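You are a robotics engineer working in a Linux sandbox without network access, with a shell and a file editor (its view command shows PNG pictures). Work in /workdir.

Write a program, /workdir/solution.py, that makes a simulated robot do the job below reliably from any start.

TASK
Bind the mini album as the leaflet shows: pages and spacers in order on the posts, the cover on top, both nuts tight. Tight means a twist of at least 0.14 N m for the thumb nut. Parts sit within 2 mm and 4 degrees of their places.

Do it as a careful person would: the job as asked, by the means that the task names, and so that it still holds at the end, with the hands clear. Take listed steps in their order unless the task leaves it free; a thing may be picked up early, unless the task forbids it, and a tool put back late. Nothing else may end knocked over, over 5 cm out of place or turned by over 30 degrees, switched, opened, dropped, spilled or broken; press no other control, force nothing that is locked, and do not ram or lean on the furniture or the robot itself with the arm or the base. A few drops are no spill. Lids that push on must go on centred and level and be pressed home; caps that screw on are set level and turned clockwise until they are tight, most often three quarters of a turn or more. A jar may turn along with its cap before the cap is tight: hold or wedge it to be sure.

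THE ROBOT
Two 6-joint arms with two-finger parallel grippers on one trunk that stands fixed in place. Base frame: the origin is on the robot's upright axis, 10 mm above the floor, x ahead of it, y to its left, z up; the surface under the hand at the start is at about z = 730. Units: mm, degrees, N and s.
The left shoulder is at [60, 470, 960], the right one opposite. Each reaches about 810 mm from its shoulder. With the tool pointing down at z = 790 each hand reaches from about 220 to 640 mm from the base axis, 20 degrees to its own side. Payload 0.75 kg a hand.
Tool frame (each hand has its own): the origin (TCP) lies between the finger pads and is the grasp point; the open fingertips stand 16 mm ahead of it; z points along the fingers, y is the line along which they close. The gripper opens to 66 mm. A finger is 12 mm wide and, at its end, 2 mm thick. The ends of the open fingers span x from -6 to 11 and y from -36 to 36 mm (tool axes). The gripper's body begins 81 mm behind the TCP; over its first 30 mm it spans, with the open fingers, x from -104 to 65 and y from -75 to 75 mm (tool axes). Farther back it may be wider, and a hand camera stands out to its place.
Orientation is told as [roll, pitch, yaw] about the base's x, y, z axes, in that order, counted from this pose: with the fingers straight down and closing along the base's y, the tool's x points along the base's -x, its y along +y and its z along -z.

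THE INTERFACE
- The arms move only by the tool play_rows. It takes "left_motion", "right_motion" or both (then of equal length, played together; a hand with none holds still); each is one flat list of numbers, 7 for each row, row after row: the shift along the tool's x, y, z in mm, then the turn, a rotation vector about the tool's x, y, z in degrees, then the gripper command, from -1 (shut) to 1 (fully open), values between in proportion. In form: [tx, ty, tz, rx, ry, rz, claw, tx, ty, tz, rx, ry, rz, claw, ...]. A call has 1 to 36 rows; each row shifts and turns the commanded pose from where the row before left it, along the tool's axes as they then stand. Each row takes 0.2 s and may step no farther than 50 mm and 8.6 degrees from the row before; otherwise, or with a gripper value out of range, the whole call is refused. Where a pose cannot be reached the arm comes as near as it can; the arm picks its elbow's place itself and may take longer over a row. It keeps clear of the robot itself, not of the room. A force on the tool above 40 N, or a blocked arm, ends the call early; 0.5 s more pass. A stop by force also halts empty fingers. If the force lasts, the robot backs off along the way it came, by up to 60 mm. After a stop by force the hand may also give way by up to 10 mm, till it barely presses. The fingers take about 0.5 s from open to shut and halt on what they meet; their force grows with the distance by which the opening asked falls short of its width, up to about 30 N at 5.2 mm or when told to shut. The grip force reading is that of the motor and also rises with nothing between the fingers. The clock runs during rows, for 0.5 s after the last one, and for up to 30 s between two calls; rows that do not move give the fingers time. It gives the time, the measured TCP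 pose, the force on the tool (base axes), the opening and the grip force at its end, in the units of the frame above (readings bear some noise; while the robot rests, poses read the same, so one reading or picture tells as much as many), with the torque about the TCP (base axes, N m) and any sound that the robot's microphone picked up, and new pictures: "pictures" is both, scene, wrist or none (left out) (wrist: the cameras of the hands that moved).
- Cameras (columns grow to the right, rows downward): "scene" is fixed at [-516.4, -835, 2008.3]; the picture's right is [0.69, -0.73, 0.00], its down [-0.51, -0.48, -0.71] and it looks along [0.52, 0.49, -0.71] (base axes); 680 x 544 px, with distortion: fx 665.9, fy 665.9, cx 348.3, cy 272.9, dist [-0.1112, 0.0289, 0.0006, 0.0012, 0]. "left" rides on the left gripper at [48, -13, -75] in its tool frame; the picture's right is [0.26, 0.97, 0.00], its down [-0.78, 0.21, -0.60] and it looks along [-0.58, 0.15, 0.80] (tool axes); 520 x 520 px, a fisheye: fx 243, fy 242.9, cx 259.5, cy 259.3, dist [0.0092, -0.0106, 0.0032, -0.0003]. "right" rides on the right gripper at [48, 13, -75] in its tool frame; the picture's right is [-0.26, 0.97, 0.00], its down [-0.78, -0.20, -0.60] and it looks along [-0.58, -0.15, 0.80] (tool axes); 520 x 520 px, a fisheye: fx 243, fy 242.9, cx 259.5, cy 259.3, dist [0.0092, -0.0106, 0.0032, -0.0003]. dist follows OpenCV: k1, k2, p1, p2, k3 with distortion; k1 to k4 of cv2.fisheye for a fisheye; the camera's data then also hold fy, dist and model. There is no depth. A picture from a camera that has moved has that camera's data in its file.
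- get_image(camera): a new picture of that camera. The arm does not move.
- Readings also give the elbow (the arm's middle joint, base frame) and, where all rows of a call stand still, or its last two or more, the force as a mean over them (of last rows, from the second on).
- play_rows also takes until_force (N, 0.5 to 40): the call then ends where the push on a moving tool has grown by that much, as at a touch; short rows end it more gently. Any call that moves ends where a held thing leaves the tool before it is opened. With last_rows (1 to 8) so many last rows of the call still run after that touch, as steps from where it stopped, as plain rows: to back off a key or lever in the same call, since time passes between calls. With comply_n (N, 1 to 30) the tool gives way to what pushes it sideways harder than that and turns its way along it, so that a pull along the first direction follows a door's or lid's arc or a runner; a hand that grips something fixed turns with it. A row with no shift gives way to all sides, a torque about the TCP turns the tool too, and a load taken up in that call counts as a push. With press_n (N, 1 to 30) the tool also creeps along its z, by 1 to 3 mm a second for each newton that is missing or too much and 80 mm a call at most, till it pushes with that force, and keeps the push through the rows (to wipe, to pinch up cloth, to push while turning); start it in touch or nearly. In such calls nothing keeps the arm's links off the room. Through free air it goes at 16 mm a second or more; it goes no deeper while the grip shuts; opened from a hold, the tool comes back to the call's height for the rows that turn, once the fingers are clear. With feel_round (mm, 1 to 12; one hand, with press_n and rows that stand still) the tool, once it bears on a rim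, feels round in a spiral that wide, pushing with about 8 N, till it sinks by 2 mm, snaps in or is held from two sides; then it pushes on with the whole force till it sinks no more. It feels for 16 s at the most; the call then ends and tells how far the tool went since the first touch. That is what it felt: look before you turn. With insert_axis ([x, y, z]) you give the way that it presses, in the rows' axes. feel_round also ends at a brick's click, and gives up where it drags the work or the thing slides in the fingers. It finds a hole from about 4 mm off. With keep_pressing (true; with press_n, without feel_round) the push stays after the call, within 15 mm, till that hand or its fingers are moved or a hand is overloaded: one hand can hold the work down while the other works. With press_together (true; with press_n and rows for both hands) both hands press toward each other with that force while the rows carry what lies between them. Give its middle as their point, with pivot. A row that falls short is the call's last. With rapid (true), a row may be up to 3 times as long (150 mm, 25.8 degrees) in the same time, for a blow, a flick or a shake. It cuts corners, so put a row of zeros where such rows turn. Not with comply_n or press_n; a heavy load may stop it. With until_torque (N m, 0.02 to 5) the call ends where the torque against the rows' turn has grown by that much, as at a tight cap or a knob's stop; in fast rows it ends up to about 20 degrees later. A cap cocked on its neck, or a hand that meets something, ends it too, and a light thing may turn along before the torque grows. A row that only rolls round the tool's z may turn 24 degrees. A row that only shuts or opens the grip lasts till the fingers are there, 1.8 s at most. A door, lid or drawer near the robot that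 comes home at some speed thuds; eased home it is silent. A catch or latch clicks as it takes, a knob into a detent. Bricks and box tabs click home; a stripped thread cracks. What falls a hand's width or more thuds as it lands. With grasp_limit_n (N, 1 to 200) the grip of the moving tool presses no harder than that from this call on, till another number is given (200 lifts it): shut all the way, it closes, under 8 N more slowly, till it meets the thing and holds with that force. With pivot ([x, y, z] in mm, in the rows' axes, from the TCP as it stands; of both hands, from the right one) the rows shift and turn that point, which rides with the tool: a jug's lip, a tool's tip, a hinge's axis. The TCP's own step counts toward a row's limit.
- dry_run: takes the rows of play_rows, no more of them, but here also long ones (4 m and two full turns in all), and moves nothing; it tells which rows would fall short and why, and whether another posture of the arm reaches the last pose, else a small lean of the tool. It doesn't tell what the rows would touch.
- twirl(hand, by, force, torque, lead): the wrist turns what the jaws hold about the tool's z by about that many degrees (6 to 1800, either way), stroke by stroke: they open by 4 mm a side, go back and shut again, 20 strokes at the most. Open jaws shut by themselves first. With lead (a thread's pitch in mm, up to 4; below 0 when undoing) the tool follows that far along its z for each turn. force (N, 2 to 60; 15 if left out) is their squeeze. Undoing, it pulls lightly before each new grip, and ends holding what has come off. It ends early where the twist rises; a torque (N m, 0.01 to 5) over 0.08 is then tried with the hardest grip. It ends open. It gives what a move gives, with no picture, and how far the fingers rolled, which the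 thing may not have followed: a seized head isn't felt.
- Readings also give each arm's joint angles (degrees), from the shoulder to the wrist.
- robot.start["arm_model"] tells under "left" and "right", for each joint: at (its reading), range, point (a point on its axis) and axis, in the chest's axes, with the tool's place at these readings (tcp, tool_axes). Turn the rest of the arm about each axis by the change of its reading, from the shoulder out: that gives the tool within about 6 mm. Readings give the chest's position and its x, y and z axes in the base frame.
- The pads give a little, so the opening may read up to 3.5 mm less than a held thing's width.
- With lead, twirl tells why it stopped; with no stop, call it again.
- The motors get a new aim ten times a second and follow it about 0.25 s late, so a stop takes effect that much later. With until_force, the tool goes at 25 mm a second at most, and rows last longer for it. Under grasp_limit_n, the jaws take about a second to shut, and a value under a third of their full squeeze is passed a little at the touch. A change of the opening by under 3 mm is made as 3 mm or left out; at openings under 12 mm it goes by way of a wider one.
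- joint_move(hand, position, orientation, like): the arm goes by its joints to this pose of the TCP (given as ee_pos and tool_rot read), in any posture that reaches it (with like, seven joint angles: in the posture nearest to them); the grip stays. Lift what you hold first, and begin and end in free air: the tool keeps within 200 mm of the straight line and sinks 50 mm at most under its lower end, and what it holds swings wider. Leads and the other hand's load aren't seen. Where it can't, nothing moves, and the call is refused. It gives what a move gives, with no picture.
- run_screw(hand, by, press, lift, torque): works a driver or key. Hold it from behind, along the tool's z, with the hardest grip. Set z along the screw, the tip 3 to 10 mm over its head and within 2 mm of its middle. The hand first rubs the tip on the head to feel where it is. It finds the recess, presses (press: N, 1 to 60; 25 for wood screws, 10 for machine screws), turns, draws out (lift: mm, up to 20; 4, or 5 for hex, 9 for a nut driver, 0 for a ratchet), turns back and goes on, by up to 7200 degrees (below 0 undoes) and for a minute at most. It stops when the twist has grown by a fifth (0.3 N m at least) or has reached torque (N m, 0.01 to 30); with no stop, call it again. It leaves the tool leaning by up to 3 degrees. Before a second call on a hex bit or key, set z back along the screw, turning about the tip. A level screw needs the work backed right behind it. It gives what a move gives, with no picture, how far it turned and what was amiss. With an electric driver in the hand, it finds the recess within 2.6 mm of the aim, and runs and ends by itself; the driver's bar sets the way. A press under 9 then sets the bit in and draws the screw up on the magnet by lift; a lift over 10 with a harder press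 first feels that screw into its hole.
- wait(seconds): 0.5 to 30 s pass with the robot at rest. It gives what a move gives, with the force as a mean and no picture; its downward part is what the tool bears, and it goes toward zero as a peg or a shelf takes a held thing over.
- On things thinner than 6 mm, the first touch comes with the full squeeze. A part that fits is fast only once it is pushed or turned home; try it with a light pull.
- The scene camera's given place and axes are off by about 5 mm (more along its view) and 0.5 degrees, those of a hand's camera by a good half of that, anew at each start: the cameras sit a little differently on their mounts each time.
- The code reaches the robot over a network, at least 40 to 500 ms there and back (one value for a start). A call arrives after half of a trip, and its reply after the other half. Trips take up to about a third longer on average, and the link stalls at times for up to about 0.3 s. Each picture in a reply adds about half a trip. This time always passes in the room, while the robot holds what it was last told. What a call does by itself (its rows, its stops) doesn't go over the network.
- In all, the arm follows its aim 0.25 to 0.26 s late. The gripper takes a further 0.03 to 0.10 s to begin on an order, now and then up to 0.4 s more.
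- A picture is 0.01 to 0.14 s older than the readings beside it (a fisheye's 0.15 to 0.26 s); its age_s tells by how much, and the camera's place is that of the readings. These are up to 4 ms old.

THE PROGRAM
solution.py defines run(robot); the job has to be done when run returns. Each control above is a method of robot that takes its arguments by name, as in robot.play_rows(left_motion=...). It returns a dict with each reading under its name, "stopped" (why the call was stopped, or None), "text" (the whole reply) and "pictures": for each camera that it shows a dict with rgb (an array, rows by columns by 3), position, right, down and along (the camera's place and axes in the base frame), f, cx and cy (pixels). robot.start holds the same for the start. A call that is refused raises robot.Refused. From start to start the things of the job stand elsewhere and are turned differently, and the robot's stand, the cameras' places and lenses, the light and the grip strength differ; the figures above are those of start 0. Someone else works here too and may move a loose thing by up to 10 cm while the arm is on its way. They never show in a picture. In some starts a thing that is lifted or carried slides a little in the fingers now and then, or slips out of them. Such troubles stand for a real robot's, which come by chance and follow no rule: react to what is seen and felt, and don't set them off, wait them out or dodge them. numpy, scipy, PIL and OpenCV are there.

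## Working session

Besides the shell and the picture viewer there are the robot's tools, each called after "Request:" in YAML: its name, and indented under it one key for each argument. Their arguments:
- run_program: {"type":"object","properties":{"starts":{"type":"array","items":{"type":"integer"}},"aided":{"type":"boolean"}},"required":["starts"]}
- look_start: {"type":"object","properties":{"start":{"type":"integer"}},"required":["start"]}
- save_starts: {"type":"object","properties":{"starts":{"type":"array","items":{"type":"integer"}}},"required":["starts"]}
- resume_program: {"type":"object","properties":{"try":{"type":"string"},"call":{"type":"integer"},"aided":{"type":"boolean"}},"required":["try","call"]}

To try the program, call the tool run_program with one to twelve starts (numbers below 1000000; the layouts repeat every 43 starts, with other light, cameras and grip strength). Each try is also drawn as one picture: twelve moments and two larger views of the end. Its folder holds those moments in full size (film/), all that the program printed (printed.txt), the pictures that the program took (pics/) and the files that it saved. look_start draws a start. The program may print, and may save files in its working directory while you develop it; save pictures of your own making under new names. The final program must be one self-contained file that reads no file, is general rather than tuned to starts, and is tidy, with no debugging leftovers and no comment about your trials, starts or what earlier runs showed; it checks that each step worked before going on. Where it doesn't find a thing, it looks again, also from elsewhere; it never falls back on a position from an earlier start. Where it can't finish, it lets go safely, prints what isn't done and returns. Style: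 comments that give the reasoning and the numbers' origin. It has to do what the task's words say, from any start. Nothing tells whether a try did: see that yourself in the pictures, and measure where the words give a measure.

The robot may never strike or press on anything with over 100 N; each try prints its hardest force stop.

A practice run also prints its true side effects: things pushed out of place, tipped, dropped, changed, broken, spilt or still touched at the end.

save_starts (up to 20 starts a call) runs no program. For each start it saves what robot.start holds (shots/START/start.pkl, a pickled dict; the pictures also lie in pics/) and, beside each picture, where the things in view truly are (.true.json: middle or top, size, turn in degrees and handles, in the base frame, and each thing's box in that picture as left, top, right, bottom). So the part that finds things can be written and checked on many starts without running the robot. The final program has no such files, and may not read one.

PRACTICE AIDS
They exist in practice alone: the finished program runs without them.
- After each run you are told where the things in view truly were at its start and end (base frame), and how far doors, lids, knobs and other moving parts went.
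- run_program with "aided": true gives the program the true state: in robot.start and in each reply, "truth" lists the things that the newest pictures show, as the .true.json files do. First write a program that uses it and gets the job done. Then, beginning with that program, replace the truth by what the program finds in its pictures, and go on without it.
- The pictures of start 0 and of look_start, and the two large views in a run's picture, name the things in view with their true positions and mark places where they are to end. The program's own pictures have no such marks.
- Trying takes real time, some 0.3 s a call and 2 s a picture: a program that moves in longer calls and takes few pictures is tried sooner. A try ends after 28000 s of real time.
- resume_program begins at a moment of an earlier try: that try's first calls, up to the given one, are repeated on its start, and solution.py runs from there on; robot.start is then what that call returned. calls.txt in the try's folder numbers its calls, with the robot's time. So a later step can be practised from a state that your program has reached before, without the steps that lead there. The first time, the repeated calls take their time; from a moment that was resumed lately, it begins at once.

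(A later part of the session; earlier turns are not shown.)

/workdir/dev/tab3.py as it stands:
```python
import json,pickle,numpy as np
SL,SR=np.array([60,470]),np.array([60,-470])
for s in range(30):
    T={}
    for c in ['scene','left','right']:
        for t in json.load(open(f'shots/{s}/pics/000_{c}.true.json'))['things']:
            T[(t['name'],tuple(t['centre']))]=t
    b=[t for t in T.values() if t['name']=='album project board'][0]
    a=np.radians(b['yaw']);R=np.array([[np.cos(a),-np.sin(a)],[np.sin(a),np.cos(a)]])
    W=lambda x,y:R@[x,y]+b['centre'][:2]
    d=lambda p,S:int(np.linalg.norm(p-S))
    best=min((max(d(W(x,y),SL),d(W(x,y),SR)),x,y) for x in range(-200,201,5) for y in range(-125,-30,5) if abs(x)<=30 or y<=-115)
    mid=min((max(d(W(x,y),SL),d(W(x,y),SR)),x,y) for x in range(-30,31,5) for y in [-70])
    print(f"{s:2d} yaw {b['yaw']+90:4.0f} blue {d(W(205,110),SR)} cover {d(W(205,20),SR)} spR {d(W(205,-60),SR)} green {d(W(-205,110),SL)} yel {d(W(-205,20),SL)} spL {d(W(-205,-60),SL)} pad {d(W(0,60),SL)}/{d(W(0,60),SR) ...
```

```bash
cd /workdir && cat src/c_vision.py
```

```text
# ---------------------------------------------------------------- pictures and edge fitting

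# One finger's outline as the hand camera sees it, in the tip frame (see Arm) with its pad at y = 0,
# and two boxes' worth of points that cover the finger and its knuckle.
FINGER_OUTLINE = np.array([[-16.3, 20.8, 42.7], [-7.8, 0.5, -1.3], [1.8, 0, 0.2], [23.3, 5.8, 59.7]])
FINGER_BODY = (np.vstack([FINGER_OUTLINE, [[-16.3, 2, 42.7], [23.3, 45, 59.7]]]),
               np.array([[x, y, z] for x, z in ((-20, 42), (-29, 45), (-33, 60), (-25, 85), (30, 62))
                         for y in (4, 28)]))


class View:
    """A hand camera's picture.  `hand` and `mat` take the tip and mat frames to the camera's."""

    def __init__(self, picture, gap, hand):
        self.lens = picture
        self.rgb = picture["rgb"].astype(np.float32)
        self.soft = cv2.GaussianBlur(self.rgb, (0, 0), 0.7)
        self.gap, self.hand, self.mat = gap, hand, None
        self.clear = np.zeros(self.rgb.shape[:2], np.uint8)       # where the room can be seen
        cv2.circle(self.clear, (int(picture["cx"]), int(picture["cy"])), 256, 1, -1)
        self.clear[430:] = 0
        for sign in (1, -1):
            for body in FINGER_BODY:
                self.hide(apply(hand, (body + [0, gap / 2, 0]) * [1, sign, 1]))

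    def hide(self, body):
        """Mark what lies behind a convex body (its corners in the camera's frame) as not in view."""
        share = np.linspace(0, 1, 7)[:, None, None, None]
        points = self.project(body[:, None] * share + body[None] * (1 - share))
        cv2.fillConvexPoly(self.clear, cv2.convexHull(points.reshape(-1, 2).astype(np.int32)), 0)

    def project(self, points):
        lens, k = self.lens, self.lens["dist"]
        r = np.hypot(points[..., 0], points[..., 1]) + 1e-9
        t = np.arctan2(r, points[..., 2])
        t2 = np.minimum(t * t, 2.5)
        d = t * (1 + t2 * (k[0] + t2 * (k[1] + t2 * (k[2] + t2 * k[3])))) / r
        return np.stack([lens["cx"] + lens["f"] * d * points[..., 0],
                         lens["cy"] + lens["fy"] * d * points[..., 1]], -1)

    def shows(self, pixels):
        ij = np.clip(np.rint(pixels).astype(int), 0, len(self.clear) - 1)
        return self.clear[ij[..., 1], ij[..., 0]] > 0


def sample(image, pixels, mode=cv2.INTER_LINEAR):
    return cv2.remap(image, pixels.astype(np.float32), None, mode, borderMode=cv2.BORDER_REPLICATE)


def log_colour(rgb):
    """Logarithms of a colour with some grey mixed in, which calms its darkest channel."""
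    rgb = np.asarray(rgb, np.float32)
    return np.log(rgb + rgb @ np.full((3, 1), 0.1, np.float32) + 4)


def likeness(rgb, colour):
    """0..1: how well pixels match a colour.

    Exposure scales a colour, shade deepens it, gloss makes it paler, and the cameras' casts are
    about 0.05 in these units.  A channel at the top of its range may truly be higher.
    """
    own, third = log_colour(colour), np.full((3, 1), 1 / 3, np.float32)
    d, full = log_colour(rgb) - own, rgb > 243
    d = np.where(full, np.maximum(d, np.where(full, d.max(-1)[..., None], d).min(-1)[..., None]), d)
    light, hue = d @ third, own - own @ third
    more = np.clip(((d * hue) @ third) / ((hue * hue) @ third), -0.3, np.maximum(0.7, -1.3 * light))
    miss = (np.square(d - light - more * hue) @ third) * 3
    return (np.exp(-miss / 0.12 ** 2) * np.clip(np.minimum(light + 1.8, 2.4 - 3 * light) / 0.5, 0, 1))[..., 0]


class Trace:
    """A shape's visible points in a view, and how each moves across its edge with the pose."""

    def __init__(self, view, seen, shape, pivot, masked=True):
        points = apply(seen, shape[:, XYZ])
        pixels = view.project(points)
        keep = view.shows(pixels) if masked else np.ones(len(shape), bool)
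        points, self.pixels, self.shape, self.view = points[keep], pixels[keep], shape[keep], view
        along = view.project(points + 0.1 * self.shape[:, ALONG] @ seen[:3, :3].T) - self.pixels
        self.weight = np.minimum(norm(along, axis=1) * 10, 1)     # far points crowd together
        self.along = unit(along)
        self.normal = np.c_[-self.along[:, 1], self.along[:, 0]]
        shift = np.stack([((view.project(points + 0.1 * seen[:3, k]) - self.pixels)
                           * self.normal).sum(1) * 10 for k in range(3)], 1)
        line = self.shape[:, KIND] == LINE                        # and far lines are too thin to show
        self.weight[line] *= np.minimum(norm(shift[line, :2], axis=1) / 1.2, 1) ** 2
        self.slope = np.c_[shift, np.radians(np.cross(self.shape[:, XYZ] - pivot, shift))]
        self.wall = np.maximum(-shift[:, 2] * self.shape[:, WALL], 0)      # its height in pixels

    def across(self, steps):
        return self.pixels[:, None] + self.normal[:, None] * steps[None, :, None]

    def profiles(self, reach):
        """Colours across each edge in quarter pixels, from reach + 2 inside to as far outside."""
        steps = np.arange(-reach - 2, reach + 2.01, 0.25)
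        rows = [sample(self.view.rgb, self.across(steps) + self.along[:, None] * k, cv2.INTER_CUBIC)
                for k in (-1.5, 0, 1.5)]
        return steps[8:-8], np.maximum(np.mean(rows, 0), 0)


def nudged(seen, step, pivot):
    return seen @ pose(*pivot) @ from_six(step) @ pose(*-pivot)


def peaks(strength, steps, k=None):
    """Each row's highest point: its index, its place between the samples, and its height."""
    k = strength.argmax(1) if k is None else k
    inner = (k > 0) & (k < len(steps) - 1)
    k, i = np.clip(k, 1, len(steps) - 2), np.arange(len(k))
    a, b, c = strength[i, k - 1], strength[i, k], strength[i, k + 1]
    between = np.clip(0.125 * (a - c) / np.minimum(a - 2 * b + c, -1e-6), -0.2, 0.2)
    return k, steps[k] + between, b * inner


def best_shift(score, slope, spread):
    """The pose change that puts most points on high scores (a cross-entropy search)."""
    random, reach = np.random.default_rng(0), score.shape[1] // 2
    mean, cov, rows = np.zeros(6), np.diag(np.square(spread) + 1e-9), np.arange(len(score))
    for turn in range(9):
        tries = random.multivariate_normal(mean, cov, 1200 if turn < 2 else 300)
        offsets = tries @ slope.T
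        blurred = gaussian_filter1d(score, max(0.7, np.median(offsets.std(0)) / 4), 1, mode="constant")
        blurred[:, [0, -1]] = 0
        total = blurred[rows, np.clip(np.rint(offsets).astype(int) + reach, 0, 2 * reach)].sum(1)
        best = tries[np.argsort(-total)[:35]]
        mean, cov = best.mean(0), np.cov(best.T) * 1.3
    return mean


def rough_fit(view, seen, shape, spread, pivot=np.zeros(3), reach=40):
    """Bring a shape to within a pixel or two from as far off as `reach` pixels."""
    trace = Trace(view, seen, shape, pivot)
    if len(trace.pixels) < 12:
        return seen
    rgb = sample(view.soft, trace.across(np.arange(-reach - 2, reach + 3)))
    like, log = likeness(rgb, trace.shape[:, None, RGB]), log_colour(rgb)
    contrast = np.tanh(norm(log[:, 3:-1] - log[:, 1:-3], axis=-1) / 0.3) ** 2
    score = like[:, :-4] * (1 - 0.7 * like[:, 4:] * (trace.shape[:, [KIND]] == VIVID)) * contrast
    grey, line = log.mean(-1), trace.shape[:, KIND] == LINE
    ridge = np.clip((grey[:, 2:-2] - np.maximum(grey[:, :-4], grey[:, 4:])) / 0.04, 0, 1)
    score[line] = (ridge * like[:, :-4] * like[:, 4:])[line]
    return nudged(seen, best_shift(score * trace.weight[:, None], trace.slope, spread), pivot)


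def find_edges(trace, reach):
    """How many pixels outside its expected place each edge point lies, and whether it is there."""
    steps, rgb = trace.profiles(reach)
    grey, line, i = rgb.mean(-1), trace.shape[:, KIND] == LINE, np.arange(len(rgb))
    strength = norm(rgb[:, 11:-5] - rgb[:, 5:-11], axis=-1)
    strength[line] = (grey[:, 8:-8] - (grey[:, 2:-14] + grey[:, 14:-2]) / 2)[line]
    k, offset, height = peaks(gaussian_filter1d(strength, 1, axis=1, mode="nearest"), steps)
    inside, outside = (likeness(rgb[i, j], trace.shape[:, RGB]) > 0.15 for j in (k, k + 16))
    ridge = outside & (height > 1.5) & (abs(grey[i, k] - grey[i, k + 16]) < 2 * height + 2)
    return offset, (inside | (trace.shape[:, KIND] == SHINY)) & np.where(line, ridge, height > 10)


class Fit:
    """A shape's pose in a view to a fraction of a pixel, from a guess that is a few pixels off.

    seen: the pose; share: how much of what should be in view was found; cov: the pose's
    covariance (mm and degrees, about the pivot).  `spread` is how far the guess is trusted.
    """

    def __init__(self, view, seen, shape, spread, pivot=np.zeros(3), reaches=(4, 2.5, 2)):
        self.seen, self.share, self.least, self.count = seen, 0.0, 0.0, 0.0
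        self.cov = np.diag(np.square(spread) + 1e-9)
        trust, total = np.diag(1 / (np.r_[spread, 0.3] ** 2 + 1e-9)), np.zeros(7)
        for reach in reaches:
            trace = Trace(view, self.seen, shape, pivot)
            if len(trace.pixels) < 12:
                return
            offset, there = find_edges(trace, reach)
            # The seventh unknown: bright things look a little larger than they are.
            slope = np.c_[trace.slope, trace.shape[:, KIND] != LINE]
            sure = there * trace.weight * np.where(trace.wall > 0.3, 0.25, 1) / 0.4 ** 2
            step = np.zeros(7)
            for leeway in reach / np.array([2, 3, 4, 4]):
                miss = offset - slope @ step
                foot = np.where(miss > trace.wall / 2, trace.wall, 0)   # a wall's top or its foot
                foot = np.where(trace.wall < 1.5, trace.wall / 3, foot)
                weight = sure / (1 + ((miss - foot) / leeway) ** 2) ** 2
                normal = slope.T @ (slope * weight[:, None]) + trust
                step = np.linalg.solve(normal, slope.T @ (weight * (offset - foot)) - trust @ total)
            total[:6] += step[:6]
            self.seen = nudged(self.seen, step[:6], pivot)
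        self.trace, self.miss = trace, offset - slope @ step
        self.found = there & (self.miss > -0.7) & (self.miss < 0.7 + trace.wall)
        self.count = trace.weight @ self.found
        self.share, self.cov = self.count / trace.weight.sum(), inv(normal)[:6, :6]
        ways = trace.weight * trace.shape[:, ALONG][:, :2].T ** 2
        self.least = ((ways @ self.found + 0.5) / (ways.sum(1) + 1)).min()


def fit_fingers(view, hand):
    """Where the camera sits on the hand, from the black fingers' outline; None if that is unclear."""
    shape = []
    for sign in (1, -1):
        rim = (FINGER_OUTLINE + [0, view.gap / 2, 0]) * [1, sign, 1]
        for a, b, span in zip(rim, rim[1:], ((0.25, 0.93, 16), (0.3, 0.75, 5), (0.08, 0.7, 16))):
            shape += [np.r_[a + s * (b - a), sign * unit(b - a), np.zeros(5)] for s in np.linspace(*span)]
    shape, spread = np.array(shape), np.array([3, 3, 3.5, 0.25, 0.25, 0.25, 0.2])
    total = np.zeros(7)
    for reach in (24, 4, 2, 2):
        trace = Trace(view, hand @ from_six(total[:6]), shape, np.zeros(3), masked=False)
        steps, rgb = trace.profiles(reach)
        grey = rgb.mean(-1)
        rise = gaussian_filter1d(grey[:, 11:-5] - grey[:, 5:-11], 1, axis=1)
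        if reach > 4:
            score = np.clip(rise / 20, 0, 1) * np.clip((75 - grey[:, :-16]) / 30, 0, 1)
            total[:6] = best_shift(score[:, ::4], trace.slope, spread[:6] * [1, 1, 1, 0, 0, 0])
            continue
        k, offset, height = peaks(rise, steps)
        there = (height > 8) & (grey[np.arange(len(k)), k] < 75)
        slope, step = np.c_[trace.slope, np.ones(len(k))], np.zeros(7)
        offset = offset - total[6]
        for leeway in reach / np.array([2, 3, 5, 5]):
            weight = there / (1 + ((offset - slope @ step) / leeway) ** 2) ** 2 / 0.3 ** 2
            step = np.linalg.solve(slope.T @ (slope * weight[:, None]) + np.diag(spread ** -2),
                                   slope.T @ (weight * offset) - total / spread ** 2)
        total += step
    clear = np.mean(there & (abs(offset - slope @ step) < 0.5)) > 0.7
    return total[:6] if clear else None


def flat_view(view, seen, xs, ys, z):
    """The view laid flat onto a level plane: its colours, and where they are in view."""
    x, y = np.meshgrid(xs, ys)
    pixels = view.project(apply(seen, np.stack([x, y, 0 * x + z], -1)))
    return sample(view.soft, pixels), view.shows(pixels)


def turned(image, angle):
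    middle = (np.array(image.shape[1::-1]) - 1) / 2
    return cv2.warpAffine(image, cv2.getRotationMatrix2D(tuple(middle), -angle, 1), image.shape[1::-1])


def best_places(maps, layouts, yaws, count, spacing):
    """Where turned layouts match their maps best: (score, column, row, yaw), `spacing` cells apart."""
    scores = np.array([sum(cv2.filter2D(image.astype(np.float32), -1, turned(layout.astype(np.float32), yaw),
                                        borderType=cv2.BORDER_CONSTANT)
                           for image, layout in zip(maps, layouts)) for yaw in yaws])
    top, places = scores.max(0), []
    for _ in range(count):
        _, score, _, (i, j) = cv2.minMaxLoc(top)
        places.append((score, i, j, yaws[scores[:, j, i].argmax()]))
        cv2.circle(top, (i, j), spacing, -1e9, -1)
    return places


def find_mat(view, base):
    """The mat's fit in a view, with no guess but the table's height (base: base frame to camera)."""
    cell, height = 8.0, 748.0
    xs, ys = np.arange(-100, 1000, cell), np.arange(-700, 700, cell)
    rgb, shown = flat_view(view, base, xs, ys, height)
    place = np.stack(np.meshgrid(*[np.arange(-47, 48) * cell] * 2), -1)

    def patch(middle, half, margin):
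        out = (abs(place - middle) - half).max(-1)
        return (out < 0) * 1.5 - (out < margin) * 0.5

    layout = {"mat": 0.15 * patch((0, 0), MAT_HALF, 40)}
    for part in kit_parts():
        mark = patch(part.slot[:2, 3], part.half, 25)
        layout["mat"][mark > 0] = -0.15
        if part.tab is not None:
            layout[part.colour] = mark
    maps = [likeness(rgb, COLOUR[colour]) * shown for colour in layout]
    bare = MAT_SHAPE[(MAT_SHAPE[:, KIND] != LINE) | (abs(MAT_SHAPE[:, 0]) < 115) | (MAT_SHAPE[:, 1] < -75)]
    fits = []
    for count, shape in ((4, KIT_SHAPE[::2]), (1, MAT_RIMS)):      # with the kit in its slots, or without
        for _, i, j, yaw in best_places(maps[:count], list(layout.values()), range(-150, -29, 6), 2, 5):
            seen = base @ pose(xs[i], ys[j], height) @ rot_z(yaw)
            for spread, reach in (((12, 12, 20, 4, 4, 4), 45), ((6, 6, 8, 1.5, 1.5, 1.5), 20)):
                seen = rough_fit(view, seen, shape, spread, reach=reach)
            seen = Fit(view, seen, shape, (20, 20, 20, 5, 5, 5)).seen
            fits.append(Fit(view, seen, bare, (5, 5, 5, 1, 1, 1), reaches=(2.5, 2)))
    return max(fits, key=lambda fit: fit.share * fit.count)


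def fit_part(view, part, guess, spread):
    """A part's fit from a guess of its pose in the camera's frame and how far off that may be."""
    shape = part.shape
    if part.name == "back cover":
        shape = np.vstack([shape, post_outlines(inv(guess)[:3, 3], THICK)])
    leeway = np.maximum(spread, (3, 3, 0.2, 0.1, 0.1, 2))
    fit = Fit(view, guess, shape, leeway)
    if fit.least < 0.75:
        fit = max(fit, Fit(view, rough_fit(view, guess, part.shape, spread), shape, leeway),
                  key=lambda f: f.count * f.least)
    return fit


def find_part(view, part, others, heights):
    """The best fit of a part anywhere on or beside the mat, but not where the `others` lie."""
    cell = 3.0
    xs, ys = np.arange(-420, 420, cell), np.arange(-230, 240, cell)
    rgb, shown = flat_view(view, view.mat, xs, ys, np.mean(heights) + THICK)
    out = (abs(np.stack(np.meshgrid(*[np.arange(-33, 34) * cell] * 2), -1)) - part.half).max(-1)
    like = likeness(rgb, COLOUR[part.colour]) * shown
    for other in others:
        cover = (apply(other.pose, other.bodies[0])[:, :2] - [xs[0], ys[0]]) / cell
        if other.colour == part.colour:
            cv2.fillConvexPoly(like, cv2.convexHull(np.rint(cover).astype(np.int32)), 0)
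    fits = []
    for _, i, j, yaw in best_places([like], [(out < 0) * 1.7 - (out < 10) * 0.7], range(0, 180, 5), 4, 12):
        yaws = sorted((yaw, yaw + 180), key=lambda a: abs(wrap(a - yaw_of(part.pose))))
        for z in heights:
            for yaw in yaws if part.hole_y else yaws[:1]:            # a spacer looks the same both ways round
                guess = view.mat @ pose(xs[i], ys[j], z) @ rot_z(yaw)
                fits.append(fit_part(view, part, guess, (5, 5, 2, 2, 1, 3)))
    return max(fits, key=lambda fit: fit.count * fit.share * fit.least)


def held_part(view, part, guess):
    """A held part's pose in the tip frame.  It may have slid along the pads or swung between them."""
    for spread in ((1.5, 1, 1.5, 2, 3, 1), (8, 1, 4, 3, 12, 1)):
        fit = fit_part(view, part, view.hand @ guess, spread)
        note('  held', fit.share, fit.least, to_six(inv(view.hand @ guess) @ fit.seen))
        if fit.share > 0.55 and fit.least > 0.4:
            return inv(view.hand) @ fit.seen
    raise Trouble(f"the {part.name} is not seen in the fingers")
```

```bash
cd /workdir && cat src/d_nut.py && sed -n 283,292p src/e_arm.py && cat dev/show.py && ls runs | tail -10 && ls dev
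```

```text
# ---------------------------------------------------------------- seeing the nuts

def brassy(rgb):
    r, g, b = np.moveaxis(rgb, -1, 0)
    return (b < 0.4 * g - 2) & (r > 0.85 * g) & (r < 1.75 * g) & (g > 22)


def warm(rgb):
    return (rgb[..., 0] > 0.95 * rgb[..., 1]) & (rgb[..., 2] < 0.85 * rgb[..., 1])


def behind(view, points, z):
    """Where the lines of sight through points meet the level z."""
    eye = inv(view.mat)[:3, 3]
    return eye + (points - eye) * (eye[2] - z) / np.maximum(eye[2] - points[..., 2:], 1)


class Patch:
    """The surroundings of a nut in one view, as rays from its middle.

    Brass mirrors what is round it, so its edges are unreliable.  Instead each pixel votes on
    whether it is nut, and a pose scores the votes that its silhouette encloses.
    """

    ANGLES = np.radians(np.arange(0, 360, 10))
    RAYS = np.c_[np.cos(ANGLES), np.sin(ANGLES)]
    RADII = np.arange(0.125, 22, 0.25)

    def __init__(self, view, seen, middle):
        self.middle, self.eye = np.array(middle, float), inv(seen)[:3, 3]
        self.sight = unit(self.middle - self.eye)
        self.plane = np.linalg.svd(self.sight[None])[2][1:]
        self.view, self.seen = view, seen
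        points = self.middle + self.RAYS[:, None] * self.RADII[:, None] @ self.plane
        pixels = self.pixels(points)
        rgb, shown = sample(view.soft, pixels), view.shows(pixels)
        log = log_colour(rgb)
        log -= 0.8 * log.mean(-1, keepdims=True)                  # shade counts less than hue
        # Under glare the top has the table's colour, so the table is no excuse over the mat.
        on_mat = (abs(behind(view, apply(inv(view.mat) @ seen, points), 0)[..., :2]) < MAT_HALF - 1.5).all(-1)
        ring = shown & ~brassy(rgb) & np.isin(self.RADII, self.RADII[68::6])
        unlike = (norm(log[:, :, None] - log[ring], axis=-1) + (on_mat[..., None] & ~on_mat[ring])).min(-1, initial=1)
        glare = warm(rgb) & (rgb[..., 0] > 180) & (rgb[..., 1] > 145)
        votes = np.clip(unlike / np.where(glare, 0.1, 0.25) - 1, -1, (glare | brassy(rgb)) * 1.2 - 0.2)
        self.enclosed = np.cumsum(votes * shown * self.RADII, 1) * 0.25 / (18 * NUT_R ** 2)
        self.shown, self.light = shown[:, :48].mean(), np.log(view.soft[..., 0] + 10)

    def pixels(self, points):
        return self.view.project(apply(self.seen, points))

    def support(self, centres, axes, radius):
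        """How far discs reach along each ray."""
        scale = norm(self.middle - self.eye) / ((centres - self.eye) @ self.sight)
        rays = self.RAYS @ self.plane
        return scale[:, None] * ((centres - self.middle) @ rays.T
                                 + radius * np.sqrt(np.maximum(1 - (axes @ rays.T) ** 2, 0)))

    def score(self, middles, axes):
        """For each pose of a nut: about 1 for its silhouette, and up to 0.5 for the end in view."""
        reach = np.max([self.support(middles + axes * (z - NUT_TOP / 2), axes, r) for z, r in NUT_PROFILE], 0)
        radius = np.min([np.roll(reach, k, 1) / np.cos(np.radians(10 * k)) for k in range(-5, 6)], 0)
        rows = np.broadcast_to(np.arange(36.0), radius.shape)
        votes = map_coordinates(self.enclosed, [rows, radius * 4 - 1], order=1, mode="nearest").sum(1)
        # The top is an even disc with a sharp rim; the collar has a dark hole in its middle.
        facing = axes @ self.sight
        first = unit(np.cross(axes, self.sight + 1e-6))
        ring = self.RAYS[::2] @ np.stack([first, np.cross(axes, first)], 1)
        end = (middles - np.sign(facing)[:, None] * axes * NUT_TOP / 2)[:, None]
        hole, collar, inner, outer = (sample(self.light, self.pixels(end + r * ring)) for r in (1.2, 4.6, 7.8, 9.8))
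        top = np.tanh(abs(inner - outer) / 0.2).mean(1) - np.tanh(np.c_[hole, collar, inner].std(1) / 0.3)
        bottom = np.tanh((np.sort(collar, 1)[:, 3] - hole.mean(1) - 0.1) / 0.4)
        return votes + np.minimum(abs(facing), 0.5) * np.where(facing > 0, bottom, top)


def climb(score, mean, spread, rounds=10):
    """The highest place of a function of many rows at once (a cross-entropy search)."""
    random, cov = np.random.default_rng(0), np.diag(np.square(spread) + 1e-12)
    for _ in range(rounds):
        tries = random.multivariate_normal(mean, cov, 250)
        best = tries[np.argsort(-score(tries))[:30]]
        mean, cov = best.mean(0), np.cov(best.T) * 1.4
    return mean, score(mean[None])[0]


def fit_nut(views, middle):
    """A loose nut's middle, its axis (from collar to top) and the fit's score, from several views."""
    def score(rows):
        return np.mean([p.score(rows[:, :3], unit(rows[:, 3:])) for p in patches], 0)

    for spread in (4, 2):
        patches = [Patch(view, view.mat, middle) for view in views]
        middle = climb(score, np.r_[middle, UP], [spread] * 3 + [0.5] * 3, 5)[0][:3]
    patches = [Patch(view, view.mat, middle) for view in views]
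    row, value = max((climb(score, np.r_[middle, axis], [1, 1, 2, 0.3, 0.3, 0.3])
                      for axis in np.vstack([np.eye(3), -np.eye(3)])), key=lambda fit: fit[1])
    return row[:3], unit(row[3:]), value


def shift_nut(view, seen, guess, free):
    """A nut's pose and its score in one view, if it can only have shifted along the `free` axes."""
    middle = expected = apply(guess, UP * NUT_TOP / 2)

    def score(rows):
        return patch.score(rows, np.tile(guess[:3, 2], (len(rows), 1))) - 0.03 * np.tanh(abs(rows - expected)[:, 2])

    for spread in (3, 1):
        patch = Patch(view, seen, middle)
        middle, value = climb(score, middle, spread * np.array(free), 7)
    note('  nut', value, middle, middle - expected)
    return pose(*middle - expected) @ guess, value


def held_nut(view, guess):
    """A held nut's pose in the tip frame.  The pads centre it, but it may have slid along them."""
    in_hand, score = shift_nut(view, view.hand, pose(y=-apply(guess, UP * NUT_TOP / 2)[1]) @ guess, (1, 0.3, 1))
    if score < 0.45:
        raise Trouble("the nut is not seen in the fingers")
    return in_hand


def nut_spots(view, ground, things, risers):
    """What may be loose nuts in a view, as (middle, score).  `ground` is a map of heights."""
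    rgb, shown = flat_view(view, view.mat, GRID[0, :, 0], GRID[:, 0, 1], NUT_TOP / 2)
    bare = (abs(behind(view, np.dstack([GRID, 0 * ground + NUT_TOP / 2]), 0)[..., :2]) < MAT_HALF - 3).all(-1)
    mask = shown & (brassy(rgb) | warm(rgb) & bare & ~footprints(risers, 6)) & ~footprints(things, 4)
    reach = norm(np.mgrid[-9:10, -9:10], axis=0) * CELL
    disc, ring = reach < 9, (reach > 14) & (reach < 19)
    spots, mask = [], mask & (ground < 20) & (abs(GRID[..., 0]) < 420)
    for strength, i, j, _ in best_places([mask], [disc / disc.sum() - ring / ring.sum()], [0], 5, 11):
        if strength < 0.2:
            break
        middle = behind(view, np.r_[GRID[j, i], NUT_TOP / 2], min(ground[j, i], PAD_TOP) + NUT_TOP / 2)
        for spread in (4, 2):
            patch = Patch(view, view.mat, middle)
            row, value = climb(lambda rows: patch.score(rows[:, :3], unit(rows[:, 3:])),
                               np.r_[middle, UP], [spread, spread, 0, 0.4, 0.4, 0.4], 5)
            middle = row[:3]
        note('  spot', middle, strength, value, norm(apply(view.mat, middle)))
        if value > 0.2:
            spots.append((middle, value))
    return spots

    def sink(self, depth, **options):
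        """Lower the aim straight down from where it is, which keeps a nudged hand on its line."""
        down = self.chain(self.q)[:3, :3] @ self.tip[2, :3] * -depth
        steps = np.linspace(0, 1, 3 + int(abs(depth) / 2))[1:]
        self.send([self.unchain(pose(*down * share) @ self.chain(self.asked)) for share in steps], **options)

    def dither(self, size, **options):
        """Circle the wrist a few times, by up to `size` degrees (3.8 mm a degree, less its friction)."""
        k = np.arange(1, 15)
from lib import *
def load(run): return pickle.load(open(glob.glob(f'/workdir/runs/{run}')[0]+'/log.pkl','rb'))
def view(d):
    v=View(d['lens'],d['gap'],d['cam']);v.mat=d['mat'];v.placed=d['placed'];return v
if __name__=='__main__':
    V=load(sys.argv[1])['views'];ims=[];opt=[a for a in sys.argv[2:] if a[0].isalpha()];k=2 if 'z' in opt else 1
    for i in [int(a) for a in sys.argv[2:] if not a[0].isalpha()]:
        d=V[i];im=cv2.resize(d['lens']['rgb'],None,fx=k,fy=k,interpolation=cv2.INTER_CUBIC)
        if 'f' in opt:
            for f in d['fits']:
                if not f['mat'] or 'm' in opt: dots(im,f['px'][f['found']],(0,255,0),k);dots(im,f['px'][~f['found']],(255,0,0),k)
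        im=im[100:720,200:840] if k==2 else im[:440]
        ims.append(label(np.ascontiguousarray(im),f"v{i%len(V)} c{d['call']} {d['hand']} {'>'.join(d['stack'][-4:-1])}"))
    wr('/workdir/dev/a.png',tile(ims,min(len(ims),2 if k==2 else 3)))
025_start2
026_start2
026_start3
027_start2
028_start2
029_start2
030_start2
031_start2
032_start2
033_start2
a.png
b.png
base0.py
col.pkl
lib.py
m0.png
m1.png
mont.py
nutdraw.py
nutviews.pkl
o0.png
o20.png
o22.png
o5.png
o6.png
poses1.pkl
poses2.pkl
show.py
state.py
t10.py
t11.py
t12.py
t13.py
t14.py
t15.py
t16.py
t17.py
t18.py
t3.py
t4.py
t5.py
t6.py
t7.py
t8.py
t9.py
tab.py
tab2.py
tab3.py
tex.pkl
u1.py
u2.py
u3.py
u4.py
u5.py
v0.py
v1.py
w1.py
w10.py
w2.py
w3.py
w4.py
w5.py
w6.py
w7.py
w8.py
w9.py
x1.py
x2.py
x3.py
x4.py
x5.py
x_base.py
x_res.py
y1.py
y2.py
y3.py
y4.py
y5.py
y6.py
y7.py
y8.py
```

View /workdir/start0/pics/000_scene.png

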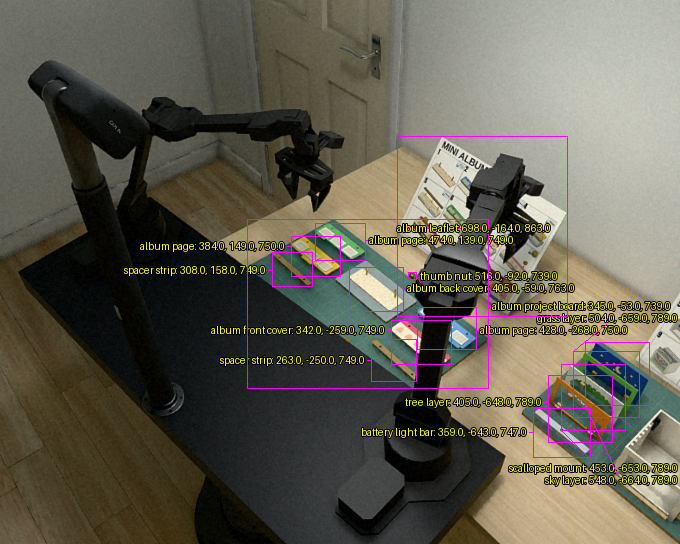

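```bash
cd /workdir && python dev/tab3.py; cat runs/033_start2/notes.txt | head -60; ls runs/027_start2; cat dev/lib.py
```

```text
 0 yaw   -6 blue 423 cover 353 spR 299 green 531 yel 457 spL 398 pad 631/536 site (498, -40, -125) [225.  -0.] mid 532 nuts [(383, 0), (592, 28)]
 1 yaw  -11 blue 505 cover 441 spR 392 green 592 yel 507 spL 434 pad 643/630 site (530, 25, -125) [304.   1.] mid 557 nuts [(468, 0), (671, 0)]
 2 yaw   -3 blue 526 cover 452 spR 391 green 559 yel 481 spL 415 pad 642/623 site (529, -5, -125) [299.   3.] mid 554 nuts [(342, 0), (364, 0)]
 3 yaw   -8 blue 498 cover 435 spR 388 green 537 yel 453 spL 382 pad 600/625 site (514, 45, -125) [264.  -2.] mid 541 nuts [(448, 0), (541, 0)]
 4 yaw   14 blue 607 cover 521 spR 446 green 489 yel 428 spL 384 pad 621/650 site (529, -25, -125) [303.  -1.] mid 558 nuts [(428, 0), (417, 0)]
 5 yaw   -3 blue 480 cover 401 spR 335 green 580 yel 507 spL 448 pad 681/563 site (521, -70, -125) [284.   1.] mid 581 nuts [(497, 0), (665, 180)]
 6 yaw   -8 blue 533 cover 478 spR 440 green 495 yel 408 spL 332 pad 538/677 site (505, 115, -125) [242.   2.] mid 601 nuts [(621, 0), (562, 85)]
 7 yaw   -7 blue 441 cover 368 spR 311 green 564 yel 488 spL 426 pad 656/547 site (510, -50, -125) [256.   2.] mid 553 nuts [(512, 0), (408, 0)]
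 8 yaw   -8 blue 502 cover 441 spR 395 green 527 yel 443 spL 371 pad 587/633 site (511, 55, -125) [259.   1.] mid 551 nuts [(499, 0), (669, 0)]
 9 yaw  -13 blue 470 cover 412 spR 371 green 567 yel 482 spL 408 pad 618/608 site (514, 35, -125) [266.   1.] mid 539 nuts [(691, 24), (597, 0)]
10 yaw   14 blue 577 cover 498 spR 431 green 379 yel 315 spL 272 pad 509/657 site (502, 50, -125) [234.  -2.] mid 548 nuts [(501, 0), (462, 0)]
11 yaw   14 blue 687 cover 609 spR 544 green 409 yel 329 spL 264 pad 494/770 site (537, 145, -125) [320.   0.] mid 659 nuts [(526, 0), (492, 0)]
12 yaw   13 blue 613 cover 534 spR 467 green 412 yel 342 spL 289 pad 526/690 site (518, 65, -125) [275.   2.] mid 579 nuts [(718, 0), (622, 0)]
13 yaw    8 blue 576 cover 490 spR 414 green 566 yel 502 spL 452 pad 689/618 site (538, -75, -125) [320.  -1.] mid 600 nuts [(417, 0), (688, 0)]
14 yaw   -3 blue 579 cover 509 spR 452 green 554 yel 470 spL 399 pad 614/686 site (537, 60, -125) [321.  -0.] mid 589 nuts [(727, 0), (356, 0)]
15 yaw   13 blue 665 cover 582 spR 511 green 484 yel 411 spL 353 pad 588/724 site (550, 55, -125) [346.   0.] mid 606 nuts [(518, 0), (472, 0)]
16 yaw   14 blue 624 cover 540 spR 468 green 466 yel 400 spL 350 pad 588/679 site (533, 15, -125) [307.   2.] mid 560 nuts [(476, 0), (278, 0)]
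17 yaw  -11 blue 505 cover 426 spR 359 green 701 yel 621 spL 552 pad 771/586 site (567, -100, -125) [377.   0.] mid 655 nuts [(566, 0), (349, 0)]
18 yaw  -11 blue 484 cover 405 spR 339 green 686 yel 607 spL 539 pad 760/567 site (557, -105, -125) [357.   2.] mid 646 nuts [(714, 0), (623, 22)]
19 yaw   -2 blue 647 cover 583 spR 533 green 523 yel 435 spL 358 pad 554/769 site (540, 160, -125) [323.  -2.] mid 678 nuts [(376, 0), (673, 0)]
20 yaw   -9 blue 540 cover 472 spR 418 green 605 yel 520 spL 447 pad 656/654 site (543, 30, -125) [330.  -2.] mid 572 nuts [(700, 0), (351, 0)]
21 yaw    1 blue 551 cover 470 spR 401 green 575 yel 501 spL 440 pad 672/624 site (538, -35, -125) [320.  -1.] mid 570 nuts [(475, 0), (440, 0)]
22 yaw   30 blue 693 cover 603 spR 523 green 485 yel 451 spL 434 pad 659/666 site (536, -100, -125) [318.  -1.] mid 608 nuts [(582, 0), (524, 47)]
23 yaw   -9 blue 399 cover 321 spR 258 green 608 yel 535 spL 476 pad 709/491 site (511, -110, -125) [258.  -2.] mid 608 nuts [(482, 0), (297, 0)]
24 yaw    0 blue 547 cover 467 spR 399 green 581 yel 506 spL 444 pad 675/623 site (538, -35, -125) [322.  -1.] mid 571 nuts [(529, 0), (507, 0)]
25 yaw    9 blue 659 cover 585 spR 522 green 447 yel 366 spL 297 pad 523/752 site (536, 130, -125) [316.  -2.] mid 646 nuts [(506, 0), (448, 0)]
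26 yaw  -11 blue 463 cover 391 spR 335 green 622 yel 541 spL 472 pad 693/570 site (532, -50, -125) [307.   2.] mid 580 nuts [(421, 0), (526, 0)]
27 yaw   -5 blue 543 cover 467 spR 405 green 606 yel 526 spL 458 pad 679/636 site (546, -15, -125) [337.   1.] mid 576 nuts [(516, 0), (598, 0)]
28 yaw  -10 blue 540 cover 477 spR 429 green 587 yel 501 spL 425 pad 629/666 site (535, 60, -125) [313.  -1.] mid 580 nuts [(506, 0), (457, 0)]
29 yaw  -14 blue 485 cover 428 spR 387 green 585 yel 498 spL 423 pad 626/624 site (520, 45, -125) [283.  -0.] mid 547 nuts [(452, 0), (475, 0)]
[c0 v-1] # tighten
[c1 v0]   nut 1.14 [  46.97 -116.     28.5 ] [-0.9  0.9 -0. ]
[c2 v0]   regrasp [ 2.39  3.62 -2.    0.44 -0.36  0.56]
[c5 v0]           [-0.48 -1.92 -2.01  0.16 -0.56 -0.49]
[c7 v0]    twist -56.68 0.19 17.70
[c8 v0]    twist -51.60 0.21 17.70
[c9 v0]    twist -46.79 0.14 17.70
[c10 v0]    twist -41.99 0.26 17.80
[c11 v0]    twist -37.37 0.31 17.80
[c12 v0]    twist -32.28 0.30 17.80
[c13 v0]    twist -27.59 0.36 17.80
[c14 v0]    twist -22.49 0.37 17.80
[c15 v0]    twist -17.49 0.34 17.80
[c16 v0]    twist -12.71 0.36 17.80
[c17 v0]    twist -7.69 0.37 17.80
[c18 v0]    twist -2.18 0.35 18.10
[c19 v0]    twist 2.60 0.40 18.40
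[c20 v0]    twist 7.92 0.30 18.80
[c21 v0]    twist 13.11 0.33 18.80
[c22 v0]    twist 17.82 0.40 18.90
[c23 v0]    twist 22.91 0.37 18.90
[c24 v0]    twist 28.61 0.16 18.40
[c25 v0]    twist 33.32 0.17 17.80
[c26 v0]    twist 38.32 0.18 17.60
[c27 v0]    twist 43.12 0.26 17.60
[c28 v0]    twist 48.13 0.27 17.60
[c29 v0]    twist 52.31 0.43 17.40
[c30 v0]    twist 58.21 0.17 17.40
[c31 v0] [-97.0, 119.0, -27.0]
[c31 v0] # tighten
[c32 v1]   nut 1.16 [  45.05 -110.36   28.5 ] [-1.91  5.64  0.  ]
[c32 v1]   regrasp [ 4.96  4.07 -2.05 -0.21 -0.82 -0.  ]
[c35 v1]           [-2.18  1.19 -2.22 -0.11 -0.04  0.08]
[c36 v2]   nut 1.16 [  45.11 -110.27   28.5 ] [ 0.05  0.09 -0.  ]
[c37 v2]   regrasp [-4.03  0.06 -2.65  0.61  0.54  0.65]
[c40 v2]           [-3.65 -1.34 -2.76 -0.04  0.63 -0.17]
[c41 v3]   nut 1.17 [  45.11 -110.3    28.5 ] [ 0.01 -0.04  0.  ]
[c42 v3]   regrasp [-0.53  1.77 -2.17  0.1   0.36  0.54]
[c43 v3]           [-0.36  1.1  -2.26 -0.06  0.29  0.36]
[c45 v3]    twist -53.79 0.17 18.90
[c46 v3]    twist -48.99 0.21 18.80
[c47 v3]    twist -44.17 0.15 18.40
[c48 v3]    twist -39.09 0.17 17.80
[c49 v3]    twist -34.67 0.25 17.70
[c50 v3]    twist -29.69 0.35 17.70
[c51 v3]    twist -24.99 0.41 17.80
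[c52 v3]    twist -19.79 0.37 18.00
[c53 v3]    twist -14.79 0.31 18.10
[c54 v3]    twist -9.09 0.19 17.80
[c55 v3]    twist -4.59 0.28 17.80
[c56 v3]    twist 0.91 0.11 17.60
[c57 v3]    twist 5.90 0.20 17.20
[c58 v3] [-106.0, 104.0, -27.0]
[c58 v3] cpu 0.71
calls.txt
film
film.png
log.pkl
notes.txt
pics
printed.txt
solution.py
import sys,pickle,glob,time,json,os
exec(''.join(open(f).read() for f in sorted(glob.glob('/workdir/src/[a-y]*.py'))))
np.set_printoptions(suppress=True,precision=2,linewidth=200)
def wr(f,im): cv2.imwrite(f,np.ascontiguousarray(np.clip(im,0,255).astype(np.uint8)[...,::-1]))
def tile(ims,c):
    ims=list(ims)+[ims[0]*0]*(-len(ims)%c);return np.vstack([np.hstack(ims[i:i+c]) for i in range(0,len(ims),c)])
TIPF=pose(0,0,16)@np.diag([-1.,1,-1,1])
MNT=dict(left=from_six([48,-13,-75,-31.09,-23.88,72.46]),right=from_six([48,13,-75,-25.82,-33.42,100.78]))
def readcam(p):
    u,_,v=np.linalg.svd(np.c_[p['right'],p['down'],p['along']]);M=np.eye(4);M[:3,:3]=u@v;M[:3,3]=p['position'];return M
def mkview(r,h): return View(r['pictures'][h],r[h+'_finger_gap'],inv(MNT[h])@TIPF)
def big(v,k=1): return cv2.resize(v.lens['rgb'],None,fx=k,fy=k,interpolation=cv2.INTER_CUBIC)
def dots(im,U,col,k=1,r=.8):
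    for u in U: cv2.circle(im,tuple((((u+.5)*k-.5)*16).astype(int).tolist()),int(r*16),col,-1,cv2.LINE_AA,4)
    return im
def drawfit(im,f,k=1):
    if hasattr(f,'trace'): dots(im,f.trace.pixels[f.found],(0,255,0),k);dots(im,f.trace.pixels[~f.found],(255,0,0),k)
    return im
def label(im,t): cv2.putText(im,t,(4,14),0,.45,(0,0,0),3);cv2.putText(im,t,(4,14),0,.45,(255,255,255),1);return im
def truths(s):
    T={}
    for c in ['scene','left','right']:
        for t in json.load(open(f'/workdir/shots/{s}/pics/000_{c}.true.json'))['things']: T[(t['name'],tuple(t['centre']))]=t
    b=[t for t in T.values() if t['name']=='album project board'][0]
    return pose(*b['centre'][:2],b['foot_top_z'][1]-8)@rot_z(b['yaw']),list(T.values())
```

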